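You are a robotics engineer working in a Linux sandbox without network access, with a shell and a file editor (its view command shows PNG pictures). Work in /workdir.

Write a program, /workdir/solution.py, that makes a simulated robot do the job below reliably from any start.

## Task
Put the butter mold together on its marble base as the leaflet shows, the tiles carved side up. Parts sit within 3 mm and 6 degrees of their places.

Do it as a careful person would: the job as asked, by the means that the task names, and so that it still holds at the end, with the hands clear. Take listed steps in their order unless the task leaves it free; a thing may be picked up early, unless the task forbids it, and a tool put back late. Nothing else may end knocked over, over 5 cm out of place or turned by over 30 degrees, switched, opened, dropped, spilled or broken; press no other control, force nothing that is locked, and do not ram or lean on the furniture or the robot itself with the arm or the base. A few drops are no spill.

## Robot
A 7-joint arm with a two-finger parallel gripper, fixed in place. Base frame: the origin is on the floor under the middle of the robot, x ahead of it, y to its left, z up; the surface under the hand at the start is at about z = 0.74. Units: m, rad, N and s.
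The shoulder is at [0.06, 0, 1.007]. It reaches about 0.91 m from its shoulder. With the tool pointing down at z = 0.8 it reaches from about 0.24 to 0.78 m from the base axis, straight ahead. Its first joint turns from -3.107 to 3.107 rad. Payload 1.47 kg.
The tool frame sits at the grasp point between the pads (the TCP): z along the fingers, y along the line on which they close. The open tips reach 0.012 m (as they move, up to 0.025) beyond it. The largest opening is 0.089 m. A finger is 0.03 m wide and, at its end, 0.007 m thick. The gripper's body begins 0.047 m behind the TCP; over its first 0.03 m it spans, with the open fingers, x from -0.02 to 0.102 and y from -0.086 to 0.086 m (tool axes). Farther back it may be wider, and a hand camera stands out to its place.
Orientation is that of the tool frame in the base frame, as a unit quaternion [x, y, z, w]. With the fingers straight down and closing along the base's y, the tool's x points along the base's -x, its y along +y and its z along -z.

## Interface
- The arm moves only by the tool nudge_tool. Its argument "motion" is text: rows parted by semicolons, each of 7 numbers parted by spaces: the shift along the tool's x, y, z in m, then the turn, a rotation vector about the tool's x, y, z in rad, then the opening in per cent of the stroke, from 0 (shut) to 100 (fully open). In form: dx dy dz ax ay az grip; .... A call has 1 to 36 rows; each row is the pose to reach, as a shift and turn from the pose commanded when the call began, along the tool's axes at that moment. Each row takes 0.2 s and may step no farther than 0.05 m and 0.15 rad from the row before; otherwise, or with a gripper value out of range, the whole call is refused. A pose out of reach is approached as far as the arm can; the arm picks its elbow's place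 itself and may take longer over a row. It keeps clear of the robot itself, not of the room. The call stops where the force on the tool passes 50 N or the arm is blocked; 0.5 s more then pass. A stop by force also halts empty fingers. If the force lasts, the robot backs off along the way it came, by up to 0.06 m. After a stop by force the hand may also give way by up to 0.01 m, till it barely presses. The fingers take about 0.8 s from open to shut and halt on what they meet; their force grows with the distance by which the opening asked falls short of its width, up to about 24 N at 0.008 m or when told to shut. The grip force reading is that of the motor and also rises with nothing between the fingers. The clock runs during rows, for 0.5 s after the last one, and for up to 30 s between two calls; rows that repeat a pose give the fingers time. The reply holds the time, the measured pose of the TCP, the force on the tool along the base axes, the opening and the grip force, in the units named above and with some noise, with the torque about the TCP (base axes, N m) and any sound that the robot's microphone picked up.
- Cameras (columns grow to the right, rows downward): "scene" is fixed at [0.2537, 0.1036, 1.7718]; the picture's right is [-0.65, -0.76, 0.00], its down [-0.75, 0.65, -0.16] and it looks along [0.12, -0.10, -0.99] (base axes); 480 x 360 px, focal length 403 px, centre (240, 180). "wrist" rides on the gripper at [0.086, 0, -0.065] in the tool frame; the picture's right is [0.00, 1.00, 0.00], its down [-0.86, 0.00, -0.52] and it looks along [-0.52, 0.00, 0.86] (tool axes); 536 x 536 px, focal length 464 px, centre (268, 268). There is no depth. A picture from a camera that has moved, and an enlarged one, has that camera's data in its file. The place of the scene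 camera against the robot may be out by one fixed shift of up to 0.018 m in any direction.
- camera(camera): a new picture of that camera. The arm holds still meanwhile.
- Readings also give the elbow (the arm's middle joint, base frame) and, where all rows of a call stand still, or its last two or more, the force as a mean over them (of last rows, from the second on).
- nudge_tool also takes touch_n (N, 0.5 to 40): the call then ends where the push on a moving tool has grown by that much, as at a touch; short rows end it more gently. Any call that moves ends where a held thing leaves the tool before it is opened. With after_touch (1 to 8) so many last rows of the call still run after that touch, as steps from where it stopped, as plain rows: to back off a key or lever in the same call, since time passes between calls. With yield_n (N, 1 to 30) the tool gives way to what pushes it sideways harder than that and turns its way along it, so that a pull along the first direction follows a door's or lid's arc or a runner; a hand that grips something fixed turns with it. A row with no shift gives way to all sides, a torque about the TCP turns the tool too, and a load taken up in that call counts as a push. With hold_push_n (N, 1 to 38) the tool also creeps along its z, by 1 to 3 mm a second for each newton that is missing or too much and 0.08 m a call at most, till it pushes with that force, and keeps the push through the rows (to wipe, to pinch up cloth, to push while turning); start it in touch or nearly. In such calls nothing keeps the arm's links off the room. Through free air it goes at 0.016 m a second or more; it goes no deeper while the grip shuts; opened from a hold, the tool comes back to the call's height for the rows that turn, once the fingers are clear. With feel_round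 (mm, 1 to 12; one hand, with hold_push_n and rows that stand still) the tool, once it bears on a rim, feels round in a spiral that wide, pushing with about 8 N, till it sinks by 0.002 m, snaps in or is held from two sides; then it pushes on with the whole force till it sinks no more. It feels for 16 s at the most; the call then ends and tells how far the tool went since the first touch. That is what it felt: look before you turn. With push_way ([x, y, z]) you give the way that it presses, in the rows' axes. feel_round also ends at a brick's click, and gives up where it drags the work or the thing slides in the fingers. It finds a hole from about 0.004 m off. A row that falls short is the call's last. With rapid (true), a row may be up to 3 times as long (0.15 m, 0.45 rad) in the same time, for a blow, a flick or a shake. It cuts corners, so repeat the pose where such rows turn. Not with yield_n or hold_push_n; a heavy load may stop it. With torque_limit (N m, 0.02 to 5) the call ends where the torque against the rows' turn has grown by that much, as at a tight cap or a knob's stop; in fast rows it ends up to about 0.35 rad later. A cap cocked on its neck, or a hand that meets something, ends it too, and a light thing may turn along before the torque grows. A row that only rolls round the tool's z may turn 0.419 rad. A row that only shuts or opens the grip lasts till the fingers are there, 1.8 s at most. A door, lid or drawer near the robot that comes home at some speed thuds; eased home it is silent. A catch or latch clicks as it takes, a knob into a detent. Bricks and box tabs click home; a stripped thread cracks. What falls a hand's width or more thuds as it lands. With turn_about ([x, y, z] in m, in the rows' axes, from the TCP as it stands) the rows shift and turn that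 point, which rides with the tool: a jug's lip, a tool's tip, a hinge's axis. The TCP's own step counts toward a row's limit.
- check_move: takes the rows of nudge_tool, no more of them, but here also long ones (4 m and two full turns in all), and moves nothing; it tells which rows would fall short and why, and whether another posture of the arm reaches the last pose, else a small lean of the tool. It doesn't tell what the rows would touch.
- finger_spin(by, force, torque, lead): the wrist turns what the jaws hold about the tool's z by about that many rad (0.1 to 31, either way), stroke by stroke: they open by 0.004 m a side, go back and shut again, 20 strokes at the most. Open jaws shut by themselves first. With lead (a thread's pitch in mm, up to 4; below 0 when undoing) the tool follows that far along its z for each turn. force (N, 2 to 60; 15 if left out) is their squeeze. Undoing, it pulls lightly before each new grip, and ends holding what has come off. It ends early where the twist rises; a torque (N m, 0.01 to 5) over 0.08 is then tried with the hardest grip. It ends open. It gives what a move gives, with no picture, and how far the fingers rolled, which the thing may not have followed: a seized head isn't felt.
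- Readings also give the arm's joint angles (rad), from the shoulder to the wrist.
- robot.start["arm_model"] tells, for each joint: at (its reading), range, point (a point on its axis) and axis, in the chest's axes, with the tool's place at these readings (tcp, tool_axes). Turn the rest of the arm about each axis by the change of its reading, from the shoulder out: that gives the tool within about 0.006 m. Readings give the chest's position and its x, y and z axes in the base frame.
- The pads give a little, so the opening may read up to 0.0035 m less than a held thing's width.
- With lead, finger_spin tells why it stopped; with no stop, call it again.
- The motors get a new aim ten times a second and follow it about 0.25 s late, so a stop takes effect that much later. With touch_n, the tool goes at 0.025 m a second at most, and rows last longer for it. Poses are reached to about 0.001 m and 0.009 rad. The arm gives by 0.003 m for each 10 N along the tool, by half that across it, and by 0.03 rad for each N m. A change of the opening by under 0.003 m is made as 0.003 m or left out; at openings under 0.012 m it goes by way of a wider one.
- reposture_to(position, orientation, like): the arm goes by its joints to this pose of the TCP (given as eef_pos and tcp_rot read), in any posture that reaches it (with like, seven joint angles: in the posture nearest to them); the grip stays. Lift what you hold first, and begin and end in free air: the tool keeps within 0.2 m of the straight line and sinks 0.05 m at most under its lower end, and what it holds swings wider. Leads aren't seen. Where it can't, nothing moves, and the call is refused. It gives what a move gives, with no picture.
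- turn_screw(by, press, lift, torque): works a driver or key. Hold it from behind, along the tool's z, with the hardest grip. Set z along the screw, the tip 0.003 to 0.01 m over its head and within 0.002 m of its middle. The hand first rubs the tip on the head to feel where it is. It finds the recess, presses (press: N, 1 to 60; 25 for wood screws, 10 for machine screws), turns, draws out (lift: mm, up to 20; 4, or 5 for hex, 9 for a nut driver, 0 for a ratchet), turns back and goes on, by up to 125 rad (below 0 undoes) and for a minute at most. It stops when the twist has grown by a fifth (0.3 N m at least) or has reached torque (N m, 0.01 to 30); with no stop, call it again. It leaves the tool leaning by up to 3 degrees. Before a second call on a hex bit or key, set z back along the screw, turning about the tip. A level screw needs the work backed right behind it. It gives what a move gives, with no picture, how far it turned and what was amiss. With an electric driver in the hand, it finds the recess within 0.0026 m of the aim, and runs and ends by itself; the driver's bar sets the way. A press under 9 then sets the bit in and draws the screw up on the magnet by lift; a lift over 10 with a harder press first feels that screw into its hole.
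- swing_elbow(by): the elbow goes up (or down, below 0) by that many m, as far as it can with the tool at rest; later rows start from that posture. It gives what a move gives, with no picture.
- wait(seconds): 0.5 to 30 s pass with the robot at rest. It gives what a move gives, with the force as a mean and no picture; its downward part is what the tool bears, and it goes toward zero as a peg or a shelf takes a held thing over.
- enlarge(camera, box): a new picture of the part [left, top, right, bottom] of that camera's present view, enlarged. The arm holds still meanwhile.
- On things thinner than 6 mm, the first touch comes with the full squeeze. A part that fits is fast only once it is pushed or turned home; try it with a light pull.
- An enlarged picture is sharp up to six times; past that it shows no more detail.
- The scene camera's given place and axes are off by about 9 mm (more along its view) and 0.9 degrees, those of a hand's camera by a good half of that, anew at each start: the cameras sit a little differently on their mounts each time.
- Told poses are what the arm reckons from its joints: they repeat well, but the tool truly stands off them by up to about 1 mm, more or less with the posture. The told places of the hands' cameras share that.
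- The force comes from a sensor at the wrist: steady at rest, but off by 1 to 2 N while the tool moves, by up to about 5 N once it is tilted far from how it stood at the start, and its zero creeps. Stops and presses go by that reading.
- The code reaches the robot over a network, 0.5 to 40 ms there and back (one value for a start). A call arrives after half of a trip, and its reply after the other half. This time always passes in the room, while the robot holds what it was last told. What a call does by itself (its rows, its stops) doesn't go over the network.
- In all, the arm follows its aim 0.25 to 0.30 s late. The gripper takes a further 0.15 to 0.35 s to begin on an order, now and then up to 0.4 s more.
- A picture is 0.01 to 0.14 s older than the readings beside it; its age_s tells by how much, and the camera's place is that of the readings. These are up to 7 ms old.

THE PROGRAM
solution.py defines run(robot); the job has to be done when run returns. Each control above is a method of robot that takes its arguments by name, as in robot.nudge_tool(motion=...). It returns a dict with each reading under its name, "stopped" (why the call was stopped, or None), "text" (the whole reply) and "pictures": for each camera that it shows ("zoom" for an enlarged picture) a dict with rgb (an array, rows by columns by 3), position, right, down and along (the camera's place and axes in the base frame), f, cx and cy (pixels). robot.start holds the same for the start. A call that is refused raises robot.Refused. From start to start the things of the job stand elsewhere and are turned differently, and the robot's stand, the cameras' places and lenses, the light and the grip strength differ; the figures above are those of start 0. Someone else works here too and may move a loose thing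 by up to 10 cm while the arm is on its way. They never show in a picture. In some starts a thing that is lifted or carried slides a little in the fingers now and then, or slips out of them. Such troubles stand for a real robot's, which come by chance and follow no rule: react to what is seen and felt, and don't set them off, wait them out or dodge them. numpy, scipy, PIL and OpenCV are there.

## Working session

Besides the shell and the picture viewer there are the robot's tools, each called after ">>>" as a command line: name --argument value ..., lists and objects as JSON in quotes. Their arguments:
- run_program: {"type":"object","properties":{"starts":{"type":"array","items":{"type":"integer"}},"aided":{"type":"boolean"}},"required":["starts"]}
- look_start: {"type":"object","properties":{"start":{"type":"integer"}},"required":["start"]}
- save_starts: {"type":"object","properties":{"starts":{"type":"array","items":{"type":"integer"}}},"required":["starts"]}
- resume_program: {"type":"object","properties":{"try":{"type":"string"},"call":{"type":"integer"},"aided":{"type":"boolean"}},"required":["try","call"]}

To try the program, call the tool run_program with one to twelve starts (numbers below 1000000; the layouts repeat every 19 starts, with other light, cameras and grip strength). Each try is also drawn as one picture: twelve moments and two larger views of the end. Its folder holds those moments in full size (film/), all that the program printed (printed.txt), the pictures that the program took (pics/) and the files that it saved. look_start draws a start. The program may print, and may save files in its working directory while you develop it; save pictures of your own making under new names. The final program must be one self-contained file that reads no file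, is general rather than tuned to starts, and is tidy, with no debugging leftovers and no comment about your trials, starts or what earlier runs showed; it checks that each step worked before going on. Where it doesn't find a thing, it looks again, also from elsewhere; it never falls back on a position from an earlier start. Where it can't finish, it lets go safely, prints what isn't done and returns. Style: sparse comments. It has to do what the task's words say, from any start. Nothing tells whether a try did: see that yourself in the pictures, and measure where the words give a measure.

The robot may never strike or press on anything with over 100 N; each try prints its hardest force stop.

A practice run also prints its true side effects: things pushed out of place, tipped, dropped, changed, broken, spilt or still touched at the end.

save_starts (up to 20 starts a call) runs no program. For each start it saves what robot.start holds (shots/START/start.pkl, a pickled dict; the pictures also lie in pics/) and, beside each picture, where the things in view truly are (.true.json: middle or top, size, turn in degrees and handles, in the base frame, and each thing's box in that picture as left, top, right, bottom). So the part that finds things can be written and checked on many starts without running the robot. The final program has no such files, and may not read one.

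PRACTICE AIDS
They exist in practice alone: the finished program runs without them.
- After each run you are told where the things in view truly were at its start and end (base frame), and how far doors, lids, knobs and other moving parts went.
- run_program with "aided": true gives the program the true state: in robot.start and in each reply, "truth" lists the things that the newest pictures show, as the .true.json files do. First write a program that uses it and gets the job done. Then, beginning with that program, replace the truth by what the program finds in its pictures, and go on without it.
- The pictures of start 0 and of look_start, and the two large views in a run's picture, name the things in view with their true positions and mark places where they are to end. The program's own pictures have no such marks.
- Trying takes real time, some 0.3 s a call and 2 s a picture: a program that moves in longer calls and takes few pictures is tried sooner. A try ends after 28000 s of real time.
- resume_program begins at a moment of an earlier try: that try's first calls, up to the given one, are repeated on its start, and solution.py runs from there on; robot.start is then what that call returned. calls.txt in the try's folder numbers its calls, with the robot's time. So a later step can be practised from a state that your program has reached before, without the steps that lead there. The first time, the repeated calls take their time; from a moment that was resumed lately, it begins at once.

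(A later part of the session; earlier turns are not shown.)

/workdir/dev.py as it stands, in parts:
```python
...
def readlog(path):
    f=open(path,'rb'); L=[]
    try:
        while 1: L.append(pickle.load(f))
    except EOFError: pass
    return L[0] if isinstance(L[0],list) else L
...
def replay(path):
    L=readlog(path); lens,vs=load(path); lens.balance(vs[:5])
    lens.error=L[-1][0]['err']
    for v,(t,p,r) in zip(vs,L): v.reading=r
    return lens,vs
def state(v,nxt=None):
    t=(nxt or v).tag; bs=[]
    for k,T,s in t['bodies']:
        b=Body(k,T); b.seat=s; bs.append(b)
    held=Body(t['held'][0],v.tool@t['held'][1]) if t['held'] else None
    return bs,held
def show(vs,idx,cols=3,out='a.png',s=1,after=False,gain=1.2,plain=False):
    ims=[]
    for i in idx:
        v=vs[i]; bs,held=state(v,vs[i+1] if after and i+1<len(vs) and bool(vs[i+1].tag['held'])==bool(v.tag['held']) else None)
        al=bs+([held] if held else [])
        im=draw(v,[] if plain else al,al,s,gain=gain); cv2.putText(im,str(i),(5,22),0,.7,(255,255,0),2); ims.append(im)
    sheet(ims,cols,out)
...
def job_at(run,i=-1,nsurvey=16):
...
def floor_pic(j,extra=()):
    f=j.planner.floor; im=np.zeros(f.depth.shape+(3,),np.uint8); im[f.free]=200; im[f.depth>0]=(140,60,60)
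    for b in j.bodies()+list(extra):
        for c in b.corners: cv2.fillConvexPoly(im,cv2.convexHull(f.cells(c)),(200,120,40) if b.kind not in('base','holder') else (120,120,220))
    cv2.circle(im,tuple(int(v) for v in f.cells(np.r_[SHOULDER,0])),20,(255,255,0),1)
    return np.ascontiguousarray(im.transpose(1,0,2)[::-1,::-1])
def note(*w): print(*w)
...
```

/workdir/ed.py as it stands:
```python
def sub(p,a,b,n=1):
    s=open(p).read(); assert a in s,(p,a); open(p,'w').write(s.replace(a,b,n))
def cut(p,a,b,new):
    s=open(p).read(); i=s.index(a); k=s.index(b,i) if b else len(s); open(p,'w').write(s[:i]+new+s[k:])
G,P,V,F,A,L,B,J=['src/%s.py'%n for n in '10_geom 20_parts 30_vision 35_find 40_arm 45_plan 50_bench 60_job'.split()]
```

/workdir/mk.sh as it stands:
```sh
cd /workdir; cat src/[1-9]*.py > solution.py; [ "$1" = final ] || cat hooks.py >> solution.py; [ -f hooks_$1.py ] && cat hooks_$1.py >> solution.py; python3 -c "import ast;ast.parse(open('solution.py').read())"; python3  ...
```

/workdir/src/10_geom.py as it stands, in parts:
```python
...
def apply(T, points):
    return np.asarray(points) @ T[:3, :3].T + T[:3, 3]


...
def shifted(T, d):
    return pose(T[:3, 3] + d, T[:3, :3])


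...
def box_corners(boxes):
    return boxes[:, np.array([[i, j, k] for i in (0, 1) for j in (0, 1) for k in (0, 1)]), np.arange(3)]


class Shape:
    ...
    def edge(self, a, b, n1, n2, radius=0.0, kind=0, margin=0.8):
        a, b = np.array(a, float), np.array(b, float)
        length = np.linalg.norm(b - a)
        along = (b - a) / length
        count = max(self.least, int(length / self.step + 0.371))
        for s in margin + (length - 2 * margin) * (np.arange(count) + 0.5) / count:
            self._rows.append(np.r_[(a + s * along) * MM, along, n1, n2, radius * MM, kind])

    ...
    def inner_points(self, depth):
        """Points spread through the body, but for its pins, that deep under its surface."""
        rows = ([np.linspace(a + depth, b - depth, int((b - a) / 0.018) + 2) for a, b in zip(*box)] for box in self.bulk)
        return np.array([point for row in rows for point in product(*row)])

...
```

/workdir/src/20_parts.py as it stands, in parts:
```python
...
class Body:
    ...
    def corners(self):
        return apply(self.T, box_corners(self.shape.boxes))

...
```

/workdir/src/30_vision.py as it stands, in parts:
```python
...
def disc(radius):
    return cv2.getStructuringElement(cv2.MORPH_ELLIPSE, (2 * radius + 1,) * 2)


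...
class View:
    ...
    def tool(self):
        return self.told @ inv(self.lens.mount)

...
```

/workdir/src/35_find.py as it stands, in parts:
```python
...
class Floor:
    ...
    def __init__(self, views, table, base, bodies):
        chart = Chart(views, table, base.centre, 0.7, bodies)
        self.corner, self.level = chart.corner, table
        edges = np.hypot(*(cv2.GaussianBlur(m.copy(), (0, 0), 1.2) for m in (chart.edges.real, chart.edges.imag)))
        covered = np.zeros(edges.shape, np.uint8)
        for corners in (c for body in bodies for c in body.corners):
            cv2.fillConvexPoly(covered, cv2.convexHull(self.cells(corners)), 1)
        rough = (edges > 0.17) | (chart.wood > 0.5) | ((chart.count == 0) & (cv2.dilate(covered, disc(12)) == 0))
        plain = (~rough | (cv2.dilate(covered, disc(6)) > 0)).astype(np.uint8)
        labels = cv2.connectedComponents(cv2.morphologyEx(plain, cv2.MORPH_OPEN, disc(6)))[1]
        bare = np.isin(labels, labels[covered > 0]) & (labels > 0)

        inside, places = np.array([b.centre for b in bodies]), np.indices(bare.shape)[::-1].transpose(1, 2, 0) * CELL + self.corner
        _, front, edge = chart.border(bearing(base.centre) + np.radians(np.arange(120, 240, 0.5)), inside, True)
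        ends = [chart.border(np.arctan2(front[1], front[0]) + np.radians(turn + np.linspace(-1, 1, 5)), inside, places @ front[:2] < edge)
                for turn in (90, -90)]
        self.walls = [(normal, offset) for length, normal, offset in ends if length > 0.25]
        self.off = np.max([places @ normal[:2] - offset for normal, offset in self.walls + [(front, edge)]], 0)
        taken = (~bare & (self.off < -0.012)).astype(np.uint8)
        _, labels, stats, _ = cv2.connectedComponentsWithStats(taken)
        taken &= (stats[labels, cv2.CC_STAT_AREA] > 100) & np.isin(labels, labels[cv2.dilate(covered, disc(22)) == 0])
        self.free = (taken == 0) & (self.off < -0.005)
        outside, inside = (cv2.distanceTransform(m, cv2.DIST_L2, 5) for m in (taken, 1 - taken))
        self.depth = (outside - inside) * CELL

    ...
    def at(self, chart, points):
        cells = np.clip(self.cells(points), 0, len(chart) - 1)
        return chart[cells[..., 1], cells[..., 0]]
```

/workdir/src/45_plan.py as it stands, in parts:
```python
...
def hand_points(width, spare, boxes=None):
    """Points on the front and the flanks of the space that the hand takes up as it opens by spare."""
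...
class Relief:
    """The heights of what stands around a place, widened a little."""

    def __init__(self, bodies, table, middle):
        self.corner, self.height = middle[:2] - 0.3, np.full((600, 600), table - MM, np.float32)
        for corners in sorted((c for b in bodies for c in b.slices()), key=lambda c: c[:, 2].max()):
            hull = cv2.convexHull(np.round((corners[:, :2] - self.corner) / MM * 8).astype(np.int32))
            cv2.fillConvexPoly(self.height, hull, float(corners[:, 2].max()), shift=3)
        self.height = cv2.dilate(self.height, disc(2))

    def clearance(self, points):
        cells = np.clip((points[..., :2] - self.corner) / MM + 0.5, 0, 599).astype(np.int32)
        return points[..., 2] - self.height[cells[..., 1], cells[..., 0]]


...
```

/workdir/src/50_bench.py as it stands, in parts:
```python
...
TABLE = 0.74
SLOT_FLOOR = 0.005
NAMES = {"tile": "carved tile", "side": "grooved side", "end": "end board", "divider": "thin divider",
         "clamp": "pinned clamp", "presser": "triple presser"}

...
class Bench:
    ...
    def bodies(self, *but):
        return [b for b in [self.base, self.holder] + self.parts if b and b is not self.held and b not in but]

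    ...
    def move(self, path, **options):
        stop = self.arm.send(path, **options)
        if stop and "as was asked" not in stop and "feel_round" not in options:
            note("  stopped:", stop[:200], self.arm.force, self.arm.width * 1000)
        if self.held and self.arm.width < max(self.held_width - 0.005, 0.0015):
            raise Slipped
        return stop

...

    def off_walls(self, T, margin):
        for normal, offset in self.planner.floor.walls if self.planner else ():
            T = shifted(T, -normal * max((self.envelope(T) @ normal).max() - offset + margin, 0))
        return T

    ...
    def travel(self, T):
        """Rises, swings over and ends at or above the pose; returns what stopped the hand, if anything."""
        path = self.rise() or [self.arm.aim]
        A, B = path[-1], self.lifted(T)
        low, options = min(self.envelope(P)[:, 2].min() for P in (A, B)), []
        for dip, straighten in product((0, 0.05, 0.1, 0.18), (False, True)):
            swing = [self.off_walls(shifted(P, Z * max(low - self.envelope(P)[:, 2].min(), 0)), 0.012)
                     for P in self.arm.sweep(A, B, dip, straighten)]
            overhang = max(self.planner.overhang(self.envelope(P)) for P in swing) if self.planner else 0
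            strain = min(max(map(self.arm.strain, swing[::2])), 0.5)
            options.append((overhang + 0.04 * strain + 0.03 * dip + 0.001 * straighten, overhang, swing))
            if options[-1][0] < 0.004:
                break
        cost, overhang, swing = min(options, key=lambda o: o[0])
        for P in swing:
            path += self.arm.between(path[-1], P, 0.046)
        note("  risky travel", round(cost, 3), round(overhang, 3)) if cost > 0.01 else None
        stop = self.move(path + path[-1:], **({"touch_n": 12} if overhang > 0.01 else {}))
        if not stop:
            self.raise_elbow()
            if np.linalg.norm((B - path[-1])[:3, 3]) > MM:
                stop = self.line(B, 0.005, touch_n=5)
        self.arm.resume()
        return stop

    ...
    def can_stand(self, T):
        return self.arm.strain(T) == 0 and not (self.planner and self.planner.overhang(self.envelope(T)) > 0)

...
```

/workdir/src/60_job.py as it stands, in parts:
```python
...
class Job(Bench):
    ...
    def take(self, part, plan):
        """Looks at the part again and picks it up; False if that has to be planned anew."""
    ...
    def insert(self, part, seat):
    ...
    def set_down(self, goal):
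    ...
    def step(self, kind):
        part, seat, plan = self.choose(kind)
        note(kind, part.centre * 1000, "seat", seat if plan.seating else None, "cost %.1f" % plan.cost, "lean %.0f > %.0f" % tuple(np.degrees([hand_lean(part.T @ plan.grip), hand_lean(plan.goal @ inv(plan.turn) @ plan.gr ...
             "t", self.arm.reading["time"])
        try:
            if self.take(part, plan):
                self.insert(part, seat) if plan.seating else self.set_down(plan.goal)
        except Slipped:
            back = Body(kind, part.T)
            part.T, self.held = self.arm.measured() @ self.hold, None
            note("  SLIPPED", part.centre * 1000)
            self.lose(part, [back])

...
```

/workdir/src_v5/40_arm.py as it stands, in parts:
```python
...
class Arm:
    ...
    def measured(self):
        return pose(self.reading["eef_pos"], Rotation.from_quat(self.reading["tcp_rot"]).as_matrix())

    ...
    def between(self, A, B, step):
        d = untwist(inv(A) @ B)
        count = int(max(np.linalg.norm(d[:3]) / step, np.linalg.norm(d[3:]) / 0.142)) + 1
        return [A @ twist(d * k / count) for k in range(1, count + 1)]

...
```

View /workdir/runs/027_start114/film.png

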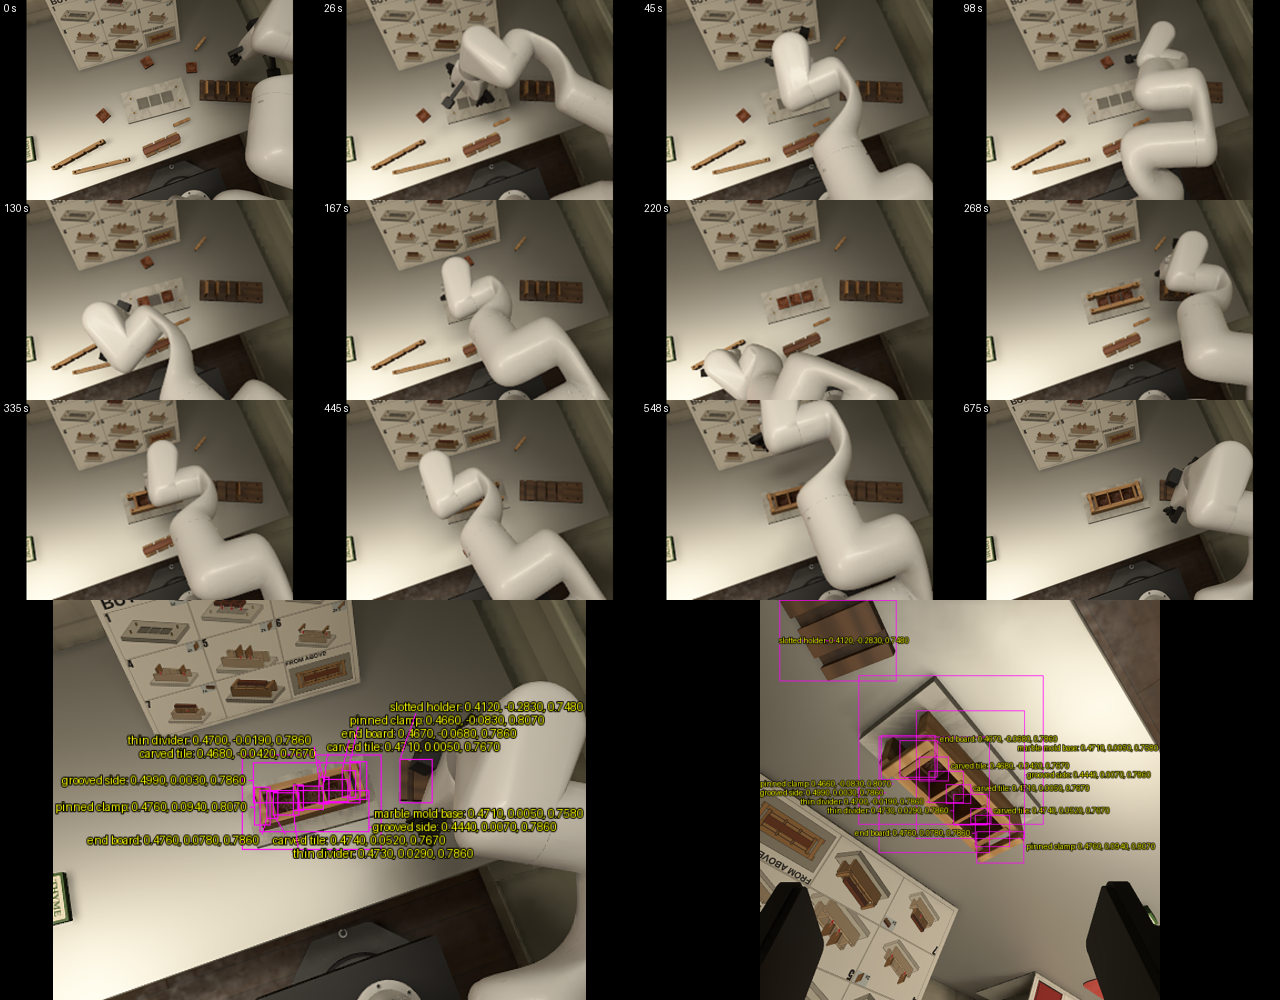

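```bash
cd /workdir && cat runs/027_start114/printed.txt | head -40; grep -n "" runs/027_start114/calls.txt | awk -F: '$1>228 && $1<250' | cut -c1-260; cat dev.py | head -80; N=12 python3 sm.py 027 | cut -c1-220
```

```text
Not finished, because a triple presser was not found. Still to be placed: 1 x triple presser.
229:229 459.0 s nudge_tool
230:230 459.0 s camera
231:231 461.5 s nudge_tool
232:232 461.5 s camera
233:233 465.2 s nudge_tool
234:234 466.3 s nudge_tool
235:235 467.8 s nudge_tool
236:236 467.8 s camera
237:237 475.5 s nudge_tool
238:238 475.5 s camera
239:239 479.9 s nudge_tool
240:240 481.2 s nudge_tool
241:241 481.2 s camera
242:242 483.0 s nudge_tool
243:243 485.8 s nudge_tool
244:244 485.8 s camera
245:245 489.7 s nudge_tool
246:246 489.8 s camera
247:247 493.7 s nudge_tool
248:248 493.7 s camera
249:249 496.2 s nudge_tool
import sys,pickle,json,time,glob
for f in sorted(glob.glob('/workdir/src/[1-9]*.py')): exec(compile(open(f).read(),f,'exec'))
from PIL import Image
np.set_printoptions(precision=2,suppress=True,linewidth=200)
KINDS={'marble mold base':'base','carved tile':'tile','grooved side':'side','end board':'end','thin divider':'divider','pinned clamp':'clamp','triple presser':'presser','slotted holder':'holder'}
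def truth_bodies(things):
    out=[]
    for t in things:
        k=KINDS.get(t['name'])
        if k: out.append(Body(k,upright(*t['centre'][:2],t['foot_top_z'][0],np.radians(t['yaw']+(90 if k in('end','divider','clamp') else 0)))))
    return out
def truth(s): return truth_bodies(json.load(open(f'/workdir/shots/{s%19}/pics/000_scene.true.json'))['things'])
def readlog(path):
    f=open(path,'rb'); L=[]
    try:
        while 1: L.append(pickle.load(f))
    except EOFError: pass
    return L[0] if isinstance(L[0],list) else L
def load(path,lens=None):
    lens=lens or Lens(); vs=[]
    for t,p,r in readlog(path):
        v=View(p,lens,r['grip_width']); v.rgb=p['rgb']; v.tag=t
        lens.note(inv(pose(r['eef_pos'],Rotation.from_quat(r['tcp_rot']).as_matrix()))@v.told); vs.append(v)
    lens.balance(vs)
    return lens,vs
def draw(v,groups,blockers=(),s=1,hand=False,gain=1.2):
    im=cv2.resize(np.clip(getattr(v,"rgb",v.image)*float(gain),0,255).astype(np.uint8),None,fx=s,fy=s,interpolation=cv2.INTER_CUBIC)
    for g in groups:
        g=g if isinstance(g,list) else [g]
        P,uv,n=v.outline(g,[b for b in blockers if b not in g])
        if len(P)==0: continue
        off,ok=v.match(uv,n,1.0); ok&=abs(off)<.9
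        for p,o in zip(uv,ok): cv2.circle(im,tuple(int(x) for x in (((p+.5)*s-.5)*16).round()),10 if s<2 else 14,(0,255,255) if o else (255,0,255),-1,cv2.LINE_AA,4)
    if hand:
        cs,_=cv2.findContours(cv2.resize(1-v.mask([]),None,fx=s,fy=s),cv2.RETR_LIST,cv2.CHAIN_APPROX_NONE); cv2.drawContours(im,cs,-1,(0,255,0))
    return im
def sheet(ims,cols,out):
    H=max(i.shape[0] for i in ims);W=max(i.shape[1] for i in ims)
    ims=[np.pad(i,((0,H-i.shape[0]),(0,W-i.shape[1]),(0,0))) for i in ims]
    while len(ims)%cols: ims.append(np.zeros_like(ims[0]))
    Image.fromarray(np.vstack([np.hstack(ims[i:i+cols]) for i in range(0,len(ims),cols)])).save('/workdir/v/'+out)
def replay(path):
    L=readlog(path); lens,vs=load(path); lens.balance(vs[:5])
    lens.error=L[-1][0]['err']
    for v,(t,p,r) in zip(vs,L): v.reading=r
    return lens,vs
def state(v,nxt=None):
    t=(nxt or v).tag; bs=[]
    for k,T,s in t['bodies']:
        b=Body(k,T); b.seat=s; bs.append(b)
    held=Body(t['held'][0],v.tool@t['held'][1]) if t['held'] else None
    return bs,held
def show(vs,idx,cols=3,out='a.png',s=1,after=False,gain=1.2,plain=False):
    ims=[]
    for i in idx:
        v=vs[i]; bs,held=state(v,vs[i+1] if after and i+1<len(vs) and bool(vs[i+1].tag['held'])==bool(v.tag['held']) else None)
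        al=bs+([held] if held else [])
        im=draw(v,[] if plain else al,al,s,gain=gain); cv2.putText(im,str(i),(5,22),0,.7,(255,255,0),2); ims.append(im)
    sheet(ims,cols,out)
class FakeRobot:
    def __init__(s,start): s.start=start
def job_at(run,i=-1,nsurvey=16):
    s=int(run.split('start')[1]); lens,vs=replay('runs/%s/log.pkl'%run)
    import os
    st=pickle.load(open('runs/%s/start.pkl'%run if os.path.exists('runs/%s/start.pkl'%run) else 'shots/%d/start.pkl'%(s%19),'rb'))
    j=Job(FakeRobot(st)); j.lens=lens
    def setb(bs):
        j.base=bs[0]; j.holder=next((b for b in bs if b.kind=='holder'),None); j.parts=[b for b in bs if b.kind not in('base','holder')]
    setb(state(vs[min(nsurvey,len(vs)-1)])[0]); j.table=j.base.T[2,3]
    j.planner=Planner(j.arm,Floor(vs[:nsurvey],j.table,j.base,j.bodies()))
    setb(state(vs[i])[0]); j.arm.reading=vs[i].reading; j.arm.aim=j.arm.measured()
    return j,vs
def floor_pic(j,extra=()):
    f=j.planner.floor; im=np.zeros(f.depth.shape+(3,),np.uint8); im[f.free]=200; im[f.depth>0]=(140,60,60)
    for b in j.bodies()+list(extra):
        for c in b.corners: cv2.fillConvexPoly(im,cv2.convexHull(f.cells(c)),(200,120,40) if b.kind not in('base','holder') else (120,120,220))
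    cv2.circle(im,tuple(int(v) for v in f.cells(np.r_[SHOULDER,0])),20,(255,255,0),1)
    return np.ascontiguousarray(im.transpose(1,0,2)[::-1,::-1])
def note(*w): print(*w)
def desc(j,part,plan):
== 027_start117 takes 13 felt  elbow 3 seen 0.76 pinch 0.74 seat 0.82 multi 0 wall 711 MB345 
    tile[17] stopped: stopped in row 15: the held thing left the tool; the commanded pose is now the measured one [ 0.1 -0.1 0.1] 24.1
    [21] found tile [401.7 373.7 767.7] up [0.1 0. 1. ] 0.9
    [32] tile [322.8 680.6 746.5] seat 2 cost 1.4 lean 15 > 15 +z +z w41 t 179.3
    clamp[77] SLID
== 027_start121 takes 12 felt til,sid,end,end,cla elbow 4 seen 0.74 pinch 0.75 seat 0.76 multi 2 wall 808 MB323 
== 027_start123 takes 13 felt til elbow 6 seen 0.67 pinch 0.65 seat 0.71 multi 1 mold 0.57 wall 791 MB322 
    clamp[68] seen [-0.5 -0.1 -0.7 -0.4 -0.4 3.2] 0.67
    [72] found clamp [ 550.6 -307.1 755.5] up [ 0. -0. 1.] 0.91
== 027_start116 takes 12 felt sid,sid,end,div,div,div elbow 4 seen 0.74 pinch 0.62 seat 0.77 multi 1 wall 824 MB322 
    [37] side [158.2 732.8 764.1] seat 1 cost 0.5 lean 15 > 15 +z +z w13 t 197.8
== 027_start119 takes 14 felt til,end,end elbow 3 seen -1.27 pinch 0.79 seat 0.86 multi 1 mold 0.63 wall 857 MB324 
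    tile[16] wrong width 0.0
    tile[17] seen [ 0. 0. 0. 0. 0. -0.] -1.27
    [21] found tile [568.1 199.1 748.6] up [-0. -0. 1.] 1.01
    tile[31] hold 0.5 0.48 wide [ 0.8 0.1 -1.9 0.5 173.6 0.5] 0.65 0.78
    tile[31] SLID
    tile[32] hold 0.44 0.43 wide [ -1.1 -0.2 1.7 0.2 -171.7 0.7] 0.81 0.95
    tile[32] SLID
== 027_start122 takes 15 felt til,sid elbow 7 seen -1.27 pinch 0.56 seat 0.71 multi 2 wall 853 MB353 
    [7] REFUSED it found no way there; nothing moved
    tile[21] wrong width 0.0
    tile[22] seen [ 0. 0. 0. 0. 0. -0.] -1.27
    [25] found tile [ 560.5 -132.6 748.7] up [ 0. -0. 1.] 1.0
    side[43] seen [-3.9 0.4 0. -0.7 2.6 -2.2] 0.91
    divider[69] hold 0.54 0.4 wide [1.8 0. 3.1 0.4 3.4 0.1] 0.87 0.89
    clamp[71] seen [ 0.1 -0.1 -0.5 -0.3 0.2 1.3] 0.65
    [75] found clamp [ 597.3 -210.1 756.2] up [0. 0. 1.] 0.95
== 027_start118 takes 12 felt til,sid,end,div,div,cla,cla,cla elbow 5 seen 0.75 pinch 0.56 seat 0.67 multi 4 mold 0.61 wall 917 MB351 
    [7] REFUSED it found no way there; nothing moved
    [24] tile [266.9 3.8 748.2] seat 1 cost 1.6 lean -15 > -15 +z +z w41 t 126.9
    [32] tile [234.7 100.4 748. ] seat 2 cost 1.7 lean -15 > -15 +z +z w41 t 174.1
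== 027_start115 takes 17 felt til,til,sid,end,div,div elbow 6 seen -1.27 pinch 0.66 seat 0.76 multi 1 wall 1006 MB320 
    tile[22] wrong width 0.0
    tile[23] seen [ 0. -0.3 0. 0. -0. -0.7] -1.27
    [27] found tile [163.7 471.6 747.9] up [0. 0. 1.] 0.98
    side[44] stopped: stopped in row 8: the held thing left the tool; the commanded pose is now the measured one [ 0.2 0. -0.2] 0.0
    [48] found side [ 14.9 688.8 746.2] up [ 0. -1. 0.] 0.94
    [48] side [ 14.9 688.8 746.2] seat None cost 5.9 lean -15 > 75 -y +x w48 t 276.2
    [51] side [127.9 514. 839. ] seat None cost 2.6 lean -30 > 60 +x +z w13 t 323.7
    side[57] hold 0.09 0.1 wide [ 0.3 -0.1 -5.2 0.2 1.4 0.3] 0.71 0.63
    side[57] SLID
== 027_start114 takes 14 felt end elbow 12 seen 0.66 pinch 0.72 seat 0.73 multi 1 mold 0.64 wall 1055 MB415 Not finished, because a triple presser was not found. Still to be placed: 1 x triple presser.
    tile[23] stopped: stopped in row 14: the held thing left the tool; the commanded pose is now the measured one [0. 0.2 0.3] 30.0
    [27] found tile [473.8 48.5 768.3] up [ 0. -0.1 1. ] 0.91
    tile[35] hold 0.23 0.25 wide [ 0.2 -0. -1.8 0.9 68.4 0.8] 0.84 0.95
    tile[35] SLID
    clamp[74] seen [-0.7 -0.3 0. -0.3 0.5 -4.6] 0.66
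    clamp[77] REFUSED it found no way there; nothing moved
    [78] found clamp [359.3 -59.1 754.7] up [-0. -0. 1.] 0.99
    presser[90] stopped: stopped in row 6: the held thing left the tool; the commanded pose is now the measured one [-0.3 0.7 0. ] 0.0
    presser[94] hunt presser 1 [0.3 0. 0.9]
    presser[106] hunt presser 2 [0.3 0. 0.9]
    presser[111] hunt presser 3 [0.3 0. 0.9]
```

```bash
cd /workdir && grep -h -A12 "SLIPPED" runs/02[0-7]_*/notes.txt | grep -E "SLIPPED|found" | cut -c1-150 | head -80
```

```text
[78]   SLIPPED [ 449.9 -296.8  848.5]
[82]   found divider [ 449.9 -297.1  768.9] up [-0. -0.  1.] 0.77
[93]   SLIPPED [ 450.2 -255.3  836.4]
[97]   REFUSED it found no way there; nothing moved
[98]   REFUSED it found no way there; nothing moved
[104]   REFUSED it found no way there; nothing moved
[105]   REFUSED it found no way there; nothing moved
[17]   SLIPPED [536.6 222.5 828.2]
[21]   found tile [539.8 252.  747.7] up [-0. -0.  1.] 1.0
[27]   found tile [588.9 200.  747.8] up [-0. -0.  1.] 1.01
[48]   SLIPPED [249.  448.6 843.7]
[52]   found side [191.5 457.3 764. ] up [-0. -0.  1.] 0.97
[107]   SLIPPED [236.1 377.7 842.7]
[111]   found side [205.  365.6 746.5] up [-0. -1.  0.] 0.98
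[123]   SLIPPED [ 65.  569.  842.7]
[127]   found side [ 58.5 568.7 763.9] up [-0. -0. -1.] 0.97
[148]   SLIPPED [ 87.1 565.6 844.6]
[152]   found side [173.6 576.2 746.4] up [-0. -1.  0.] 0.97
[33]   SLIPPED [637.1 224.8 829. ]
[37]   found tile [643.8 239.5 748.3] up [ 0. -0.  1.] 0.98
[50]   SLIPPED [513.4 209.5 845.4]
[54]   found side [505.7 283.5 764.8] up [-0. -0. -1.] 1.0
[67]   SLIPPED [545.9 -24.  864.7]
[71]   found end [600.3 -86.8 745. ] up [ 0.  1. -0.] 1.01
[88]   SLIPPED [522.  -10.1 865.5]
[92]   found divider [545.5  -3.  742.9] up [0. 1. 0.] 0.97
[97]   found divider [ 504.8 -168.4  769. ] up [0.  0.1 1. ] 0.74
[64]   SLIPPED [421.  211.1 857.5]
[68]   found side [438.4 215.6 746.5] up [-0.  1. -0.] 0.9
[73]   REFUSED it found no way there; nothing moved
[82]   SLIPPED [ 512.5 -206.1  864.2]
[86]   found end [ 537.1 -270.7  769.3] up [ 0. -0.  1.] 0.73
[99]   SLIPPED [ 490.5 -166.1  867.3]
[103]   found divider [ 551.2 -178.5  743.2] up [0. 1. 0.] 0.86
[56]   SLIPPED [551.3 -22.6 867.9]
[68]   REFUSED it found no way there; nothing moved
[77]   found divider [564.5 -57.8 743. ] up [0. 1. 0.] 0.87
[94]   SLIPPED [ 350.2 -105.7  849.9]
[98]   found clamp [ 339.6 -166.4  755.4] up [ 0.  0. -1.] 0.85
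[29]   SLIPPED [554.1 241.5 827.8]
[33]   found tile [576.1 287.5 747.5] up [ 0. -0.  1.] 0.96
[41]   SLIPPED [361.8 205.4 843.2]
[45]   found side [319.  238.6 746.2] up [-0.  1. -0.] 0.8
[70]   SLIPPED [496.1 -63.7 865.5]
[74]   found end [ 500.4 -142.7  756.9] up [ 0.   0.8 -0.6] 0.92
[23]   SLIPPED [484.  127.5 827.9]
[27]   found tile [486.8 166.  748.3] up [-0.  0.  1.] 0.99
[40]   SLIPPED [398.2 150.2 844.2]
[44]   found side [358.9 210.2 764. ] up [ 0. -0.  1.] 0.98
[70]   SLIPPED [ 466.4 -123.9  866.4]
[74]   found divider [ 559.  -150.   742.4] up [0. 1. 0.] 1.0
[17]   SLIPPED [197.1 610.5 828.8]
[21]   found tile [167.6 629.3 748.1] up [-0. -0.  1.] 0.98
[56]   SLIPPED [369.1 383.8 873.6]
[60]   found end [367.9 384.3 786.5] up [-0. -0. -1.] 0.92
[73]   SLIPPED [466.7 365.2 866.5]
[77]   found divider [411.3 299.7 764.6] up [ 0.  0. -1.] 0.9
[28]   SLIPPED [319.6 493.5 827.8]
[32]   found tile [210.3 573.7 748.1] up [-0.  0. -1.] 0.99
[70]   SLIPPED [432.  569.8 870.2]
[74]   found end [495.9 519.8 745. ] up [0. 1. 0.] 0.85
[44]   SLIPPED [511.3 291.8 863.2]
[48]   found end [549.8 263.  779.9] up [0. 0. 1.] 0.88
[66]   SLIPPED [527.1 300.2 862.9]
[70]   found divider [507.6 307.5 742.4] up [-0.  1. -0.] 0.97
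[80]   SLIPPED [506.1 191.3 850.2]
[84]   found clamp [467.3  96.7 746.5] up [-0.  1.  0.] 0.96
[49]   SLIPPED [ 448.9 -143.1  858.5]
[53]   found end [ 345.8 -177.3  763.5] up [-0. -0.  1.] 0.9
[61]   SLIPPED [ 434.8 -154.1  864.6]
[65]   found divider [ 521.3 -153.4  742.9] up [-0.  1.  0.] 0.96
[82]   SLIPPED [549.  -82.  847.1]
[86]   found clamp [ 594.7 -115.6  746.5] up [ 0. -1. -0.] 0.96
[99]   SLIPPED [ 373.5 -226.9  874.5]
[103]   found presser [ 322.7 -298.3  768.7] up [-0. -0.  1.] 0.95
[108]   SLIPPED [ 484.4  222.  1020.1]
[116]   REFUSED it found no way there; nothing moved
[117]   REFUSED it found no way there; nothing moved
[141]   found presser [519.9 192.7 768.4] up [-0. -0.  1.] 0.47
[41]   SLIPPED [318.7  22.9 829.4]
```

```bash
cd /workdir && cat > /tmp/a.py <<'E'
exec(open('dev.py').read())
lens,vs=replay('runs/027_start114/log.pkl')
show(vs,[89,90,91,92,93,94],3,plain=True)
j,vs=job_at('027_start114',89)
Image.fromarray(floor_pic(j)).save('v/b.png')
p=[b for b in j.parts if b.kind=='presser'][0]
print(j.planner.floor.at(j.planner.floor.off,p.corners.reshape(-1,3)).max())
import glob
for r in sorted(glob.glob('runs/02[57]_*')):
    j,vs=job_at(r[5:],16)
    print(r,[(b.kind[:2],int(-1000*j.planner.floor.at(j.planner.floor.off,b.centre))) for b in j.bodies() if j.planner.floor.at(j.planner.floor.off,b.centre)>-0.13], len(j.planner.floor.walls))
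E
python3 /tmp/a.py
```

```text
-0.027130192938346676
runs/025_start106 [('si', 110), ('ti', 49), ('cl', 88)] 1
runs/025_start107 [('si', 64), ('si', 109), ('pr', 96), ('cl', 98)] 1
runs/025_start108 [('si', 60), ('si', 66), ('pr', 102), ('cl', 120), ('cl', 80)] 1
runs/025_start109 [('si', 74), ('pr', 101)] 1
runs/025_start110 [('si', 77), ('pr', 97), ('ti', 60), ('cl', 97)] 1
runs/025_start111 [('si', 77), ('cl', 34)] 1
runs/025_start112 [('si', 89), ('pr', 70), ('ti', 122)] 1
runs/025_start113 [('ba', 87), ('si', 89), ('pr', 106), ('cl', 66)] 1
runs/025_start120 [('si', 121), ('pr', 89), ('di', 121), ('cl', 94)] 1
runs/027_start114 [('si', 114), ('si', 50), ('pr', 53), ('cl', 107)] 1
runs/027_start115 [('pr', 83), ('ti', 59), ('cl', 57)] 1
runs/027_start116 [('si', 66), ('pr', 95), ('ti', 70), ('cl', 126), ('cl', 54)] 1
runs/027_start117 [('si', 87), ('pr', 65), ('ti', 38), ('cl', 34), ('cl', 116)] 1
runs/027_start118 [('si', 128), ('pr', 120), ('ti', 65), ('ti', 33), ('cl', 71)] 1
runs/027_start119 [('si', 97), ('pr', 77), ('ti', 59)] 1
runs/027_start121 [('si', 41), ('si', 115), ('cl', 78), ('cl', 128)] 1
runs/027_start122 [('si', 84), ('pr', 85), ('cl', 81)] 1
runs/027_start123 [('si', 80), ('ti', 24), ('ti', 122), ('cl', 64)] 1
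```

View /workdir/v/a.png

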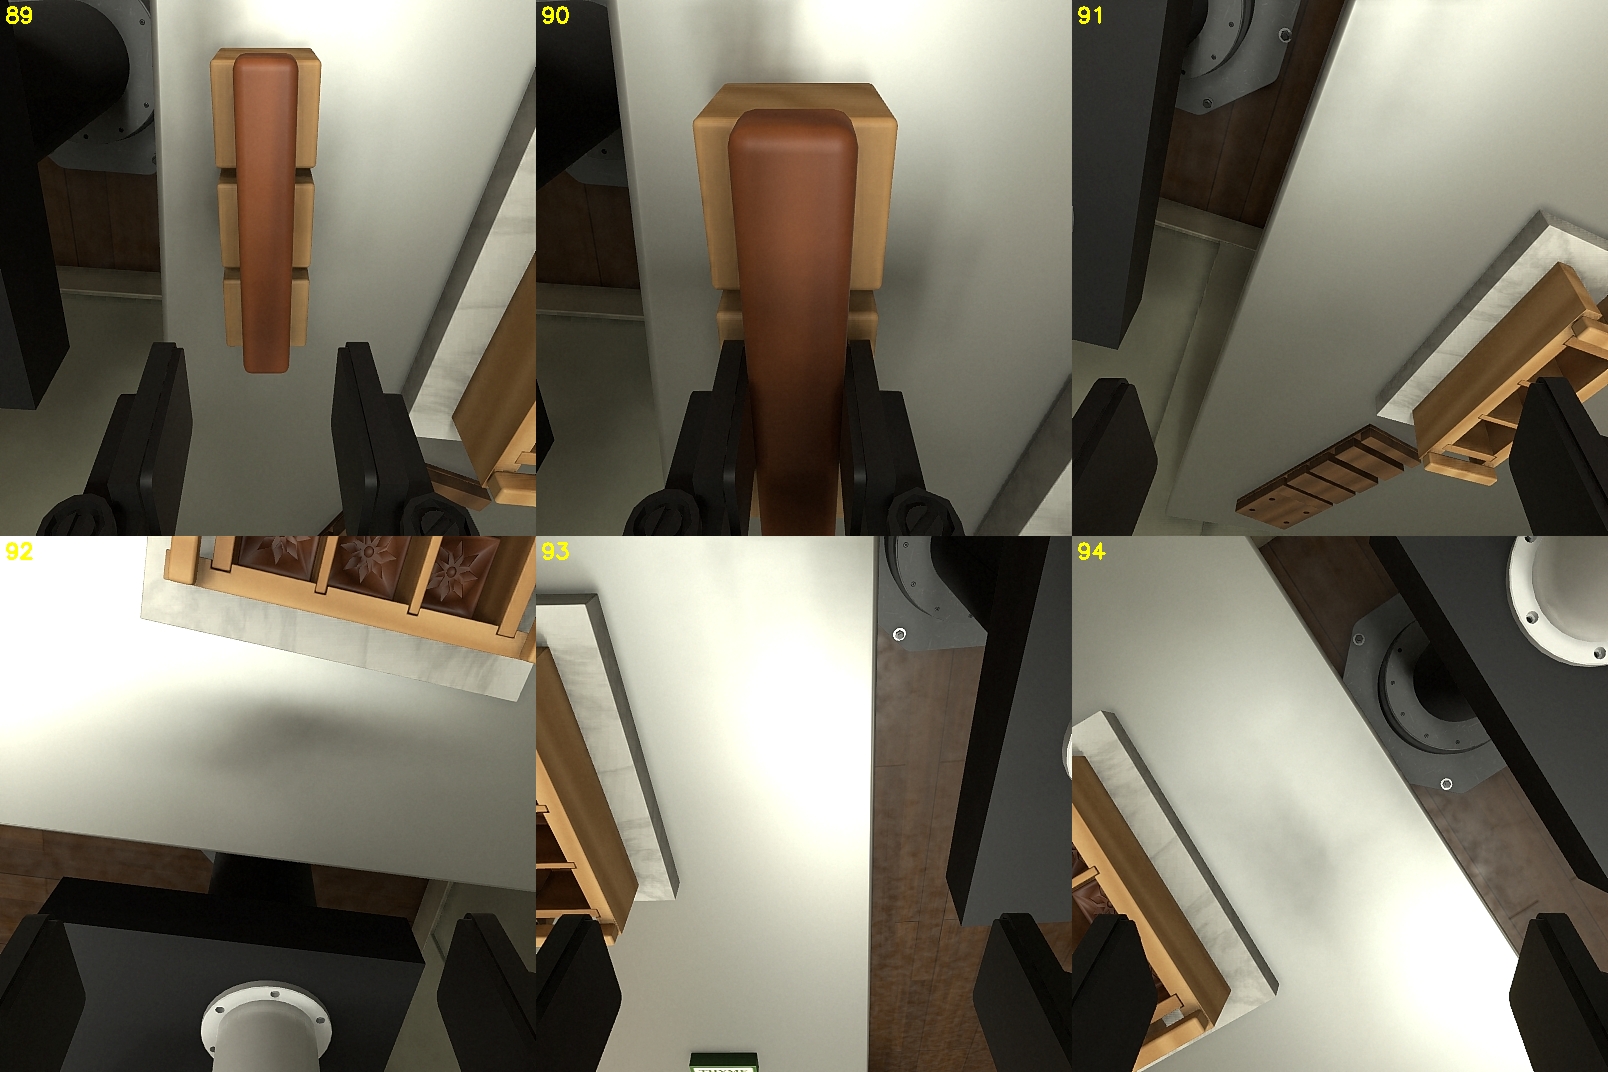

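```bash
cd /workdir && cp -r src src_v6 && cat > /tmp/e.py <<'E'
import sys; sys.path.insert(0,'/workdir')
from ed import *
sub(F,"""        self.off = np.max([places @ normal[:2] - offset for normal, offset in self.walls + [(front, edge)]], 0)
""","""        self.front = front, edge
        self.off = np.max([places @ normal[:2] - offset for normal, offset in self.walls + [self.front]], 0)
""")
sub(L,'''    """The heights of what stands around a place, widened a little."""

    def __init__(self, bodies, table, middle):''','''    """The heights of what stands around a place, widened by some mm."""

    def __init__(self, bodies, table, middle, widen=2):''')
sub(L,"self.height = cv2.dilate(self.height, disc(2))","self.height = cv2.dilate(self.height, disc(widen))")
sub(B,"""SLOT_FLOOR = 0.005
""","""SLOT_FLOOR = 0.005
EDGE_ROOM = 0.13
""")
sub(B,'''    def off_walls(self, T, margin):''','''    def brink(self, T):
        """By how much the held part, with the tool at this pose, is too near the table's open edge."""
        normal, offset = self.planner.floor.front
        return max(Body(self.held.kind, T @ self.hold).centre @ normal - offset + EDGE_ROOM, 0)

    def leave_edge(self):
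        """Brings the held part in from the table's edge, over whatever is in its way, so that it cannot fall off."""
        start, inward, shape = self.arm.aim, -self.planner.floor.front[0], self.held.shape
        load = apply(self.hold, np.r_[shape.inner_points(0), box_corners(shape.boxes).reshape(-1, 3)])
        points = apply(start, np.r_[hand_points(round(self.held_width, 3), 0), load])
        relief, path, height = Relief(self.bodies(), self.table, start[:3, 3], 12), [start], 0.0
        for way in np.arange(0, self.brink(start), 0.01):
            height = max([height] + [0.014 - relief.clearance(points + s * inward).min() for s in (way, way + 0.01)])
            T = shifted(start, height * Z + way * inward)
            if not self.can_stand(T):
                break
            path += self.arm.between(path[-1], T, 0.015)
        note("  inland", round(self.brink(start) * 1000), (path[-1] - start)[:3, 3] * 1000) if len(path) > 1 else None
        self.move(path[1:])

    def off_walls(self, T, margin):''')
sub(B,"""            options.append((overhang + 0.04 * strain + 0.03 * dip + 0.001 * straighten, overhang, swing))
""","""            brink = max(map(self.brink, swing)) - max(map(self.brink, (A, B))) if self.held and dip else 0
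            options.append((overhang + 0.04 * strain + 0.03 * dip + 0.05 * brink + 0.001 * straighten, overhang, swing))
""")
sub(J,"""            if self.take(part, plan):
                self.insert(part, seat) if plan.seating else self.set_down(plan.goal)
""","""            if self.take(part, plan):
                self.leave_edge()
                if plan.seating:
                    self.insert(part, seat)
                else:
                    self.set_down(plan.goal)
""")
E
python3 /tmp/e.py && sh mk.sh && cat > /tmp/a.py <<'E'
exec(open('dev.py').read())
import glob
for r in sorted(glob.glob('runs/027_*'))[:5]:
    L=readlog(r+'/log.pkl')
    j,vs=job_at(r[5:],16)
    print(r)
    for i in range(16,len(vs)-1):
        if vs[i+1].tag['held'] and not vs[i].tag['held']:
            bs,_=state(vs[i+1]); j.base=bs[0]; j.holder=next((b for b in bs if b.kind=='holder'),None); j.parts=[b for b in bs if b.kind not in('base','holder')]
            k,h=vs[i+1].tag['held']; j.held=Body(k,vs[i].tool@h); j.hold=h
            j.arm.reading=vs[i].reading; j.arm.aim=j.arm.measured(); j.held_width=j.arm.width; j.arm.opening=0
            def mv(path): 
                if path: print('   ',k,[tuple(np.round(((P-j.arm.aim)[:3,3]@np.c_[-j.planner.floor.front[0],Z])*1000).astype(int).tolist()) for P in path])
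            j.move=mv
            t=time.time(); j.leave_edge()
E
python3 /tmp/a.py
```

```text
-0.027130192938346676
runs/025_start106 [('si', 110), ('ti', 49), ('cl', 88)] 1
runs/025_start107 [('si', 64), ('si', 109), ('pr', 96), ('cl', 98)] 1
runs/025_start108 [('si', 60), ('si', 66), ('pr', 102), ('cl', 120), ('cl', 80)] 1
runs/025_start109 [('si', 74), ('pr', 101)] 1
runs/025_start110 [('si', 77), ('pr', 97), ('ti', 60), ('cl', 97)] 1
runs/025_start111 [('si', 77), ('cl', 34)] 1
runs/025_start112 [('si', 89), ('pr', 70), ('ti', 122)] 1
runs/025_start113 [('ba', 87), ('si', 89), ('pr', 106), ('cl', 66)] 1
runs/025_start120 [('si', 121), ('pr', 89), ('di', 121), ('cl', 94)] 1
runs/027_start114 [('si', 114), ('si', 50), ('pr', 53), ('cl', 107)] 1
runs/027_start115 [('pr', 83), ('ti', 59), ('cl', 57)] 1
runs/027_start116 [('si', 66), ('pr', 95), ('ti', 70), ('cl', 126), ('cl', 54)] 1
runs/027_start117 [('si', 87), ('pr', 65), ('ti', 38), ('cl', 34), ('cl', 116)] 1
runs/027_start118 [('si', 128), ('pr', 120), ('ti', 65), ('ti', 33), ('cl', 71)] 1
runs/027_start119 [('si', 97), ('pr', 77), ('ti', 59)] 1
runs/027_start121 [('si', 41), ('si', 115), ('cl', 78), ('cl', 128)] 1
runs/027_start122 [('si', 84), ('pr', 85), ('cl', 81)] 1
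runs/027_start123 [('si', 80), ('ti', 24), ('ti', 122), ('cl', 64)] 1
```

```bash
cd /workdir && sh mk.sh; echo rc $?; python3 -m pyflakes --version; grep -c leave_edge solution.py; cat > /tmp/a.py <<'E'
exec(open('dev.py').read())
import glob
for r in sorted(glob.glob('runs/027_*'))[:5]:
    j,vs=job_at(r[5:],16)
    print(r)
    for i in range(16,len(vs)-1):
        if vs[i+1].tag['held'] and not vs[i].tag['held']:
            bs,_=state(vs[i+1]); j.base=bs[0]; j.holder=next((b for b in bs if b.kind=='holder'),None); j.parts=[b for b in bs if b.kind not in('base','holder')]
            k,h=vs[i+1].tag['held']; j.held=Body(k,vs[i].tool@h); j.hold=h
            j.arm.reading=vs[i].reading; j.arm.aim=j.arm.measured(); j.held_width=j.arm.width; j.arm.opening=0
            def mv(path): 
                if path: print('   ',k,[tuple(np.round(((P-j.arm.aim)[:3,3]@np.c_[-j.planner.floor.front[0],Z])*1000).astype(int).tolist()) for P in path])
            j.move=mv
            t=time.time(); j.leave_edge()
E
python3 /tmp/a.py
```

```text
rc 1
2
runs/027_start114
  inland 79 [70.   -0.17 63.9 ]
    side [(0, 14), (10, 14), (12, 26), (15, 39), (17, 51), (20, 64), (30, 64), (40, 64), (50, 64), (60, 64), (70, 64)]
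  inland 14 [10.   -0.02 13.66]
    side [(0, 14), (10, 14)]
  inland 22 [20.   -0.05 36.3 ]
    clamp [(0, 13), (10, 17), (15, 27), (20, 36)]
runs/027_start115
  inland 33 [21.2  21.22 35.98]
    tile [(0, 15), (5, 23), (10, 32), (20, 36), (30, 36)]
  inland 29 [14.14 14.15 12.79]
    side [(0, 13), (10, 13), (20, 13)]
  inland 73 [49.48 49.52 84.56]
    clamp [(0, 13), (10, 13), (20, 13), (25, 25), (30, 37), (40, 37), (50, 47), (53, 60), (57, 72), (60, 85), (70, 85)]
  inland 30 [21.2  21.22 29.84]
    presser [(0, 13), (10, 13), (20, 13), (25, 21), (30, 30)]
runs/027_start116
  inland 60 [35.18 35.53 12.88]
    tile [(0, 13), (10, 13), (20, 13), (30, 13), (40, 13), (50, 13)]
  inland 63 [42.22 42.63 50.4 ]
    side [(0, 13), (10, 13), (20, 13), (25, 25), (30, 36), (40, 36), (50, 36), (55, 43), (60, 50)]
  inland 34 [21.11 21.32 13.07]
    presser [(0, 13), (10, 13), (20, 13), (30, 13)]
runs/027_start117
  inland 93 [63.51 63.77 62.23]
    tile [(0, 12), (0, 25), (0, 37), (0, 50), (0, 62), (10, 62), (20, 62), (30, 62), (40, 62), (50, 62), (60, 62), (70, 62), (80, 62), (90, 62)]
  inland 42 [28.23 28.34 62.42]
    side [(0, 14), (5, 25), (10, 37), (15, 49), (20, 62), (30, 62), (40, 62)]
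  inland 15 [ 7.06  7.09 13.38]
    clamp [(0, 13), (10, 13)]
  inland 94 [63.51 63.77 13.27]
    clamp [(0, 13), (10, 13), (20, 13), (30, 13), (40, 13), (50, 13), (60, 13), (70, 13), (80, 13), (90, 13)]
  inland 65 [42.34 42.51 95.75]
    presser [(0, 13), (10, 13), (20, 13), (30, 13), (35, 25), (40, 36), (50, 36), (52, 48), (54, 60), (56, 72), (58, 84), (60, 96)]
runs/027_start118
  inland 65 [60.    0.26 36.62]
    tile [(0, 12), (0, 24), (0, 37), (10, 37), (20, 37), (30, 37), (40, 37), (50, 37), (60, 37)]
  inland 96 [90.    0.4  50.33]
    tile [(0, 12), (10, 12), (15, 24), (20, 36), (30, 36), (40, 36), (50, 36), (60, 36), (70, 44), (80, 50), (90, 50)]
  inland 1 [ 0.    0.   12.46]
    side [(0, 12)]
  inland 11 [10.    0.04 30.69]
    presser [(0, 10), (0, 20), (0, 31), (10, 31)]
python3.13: No module named pyflakes
```

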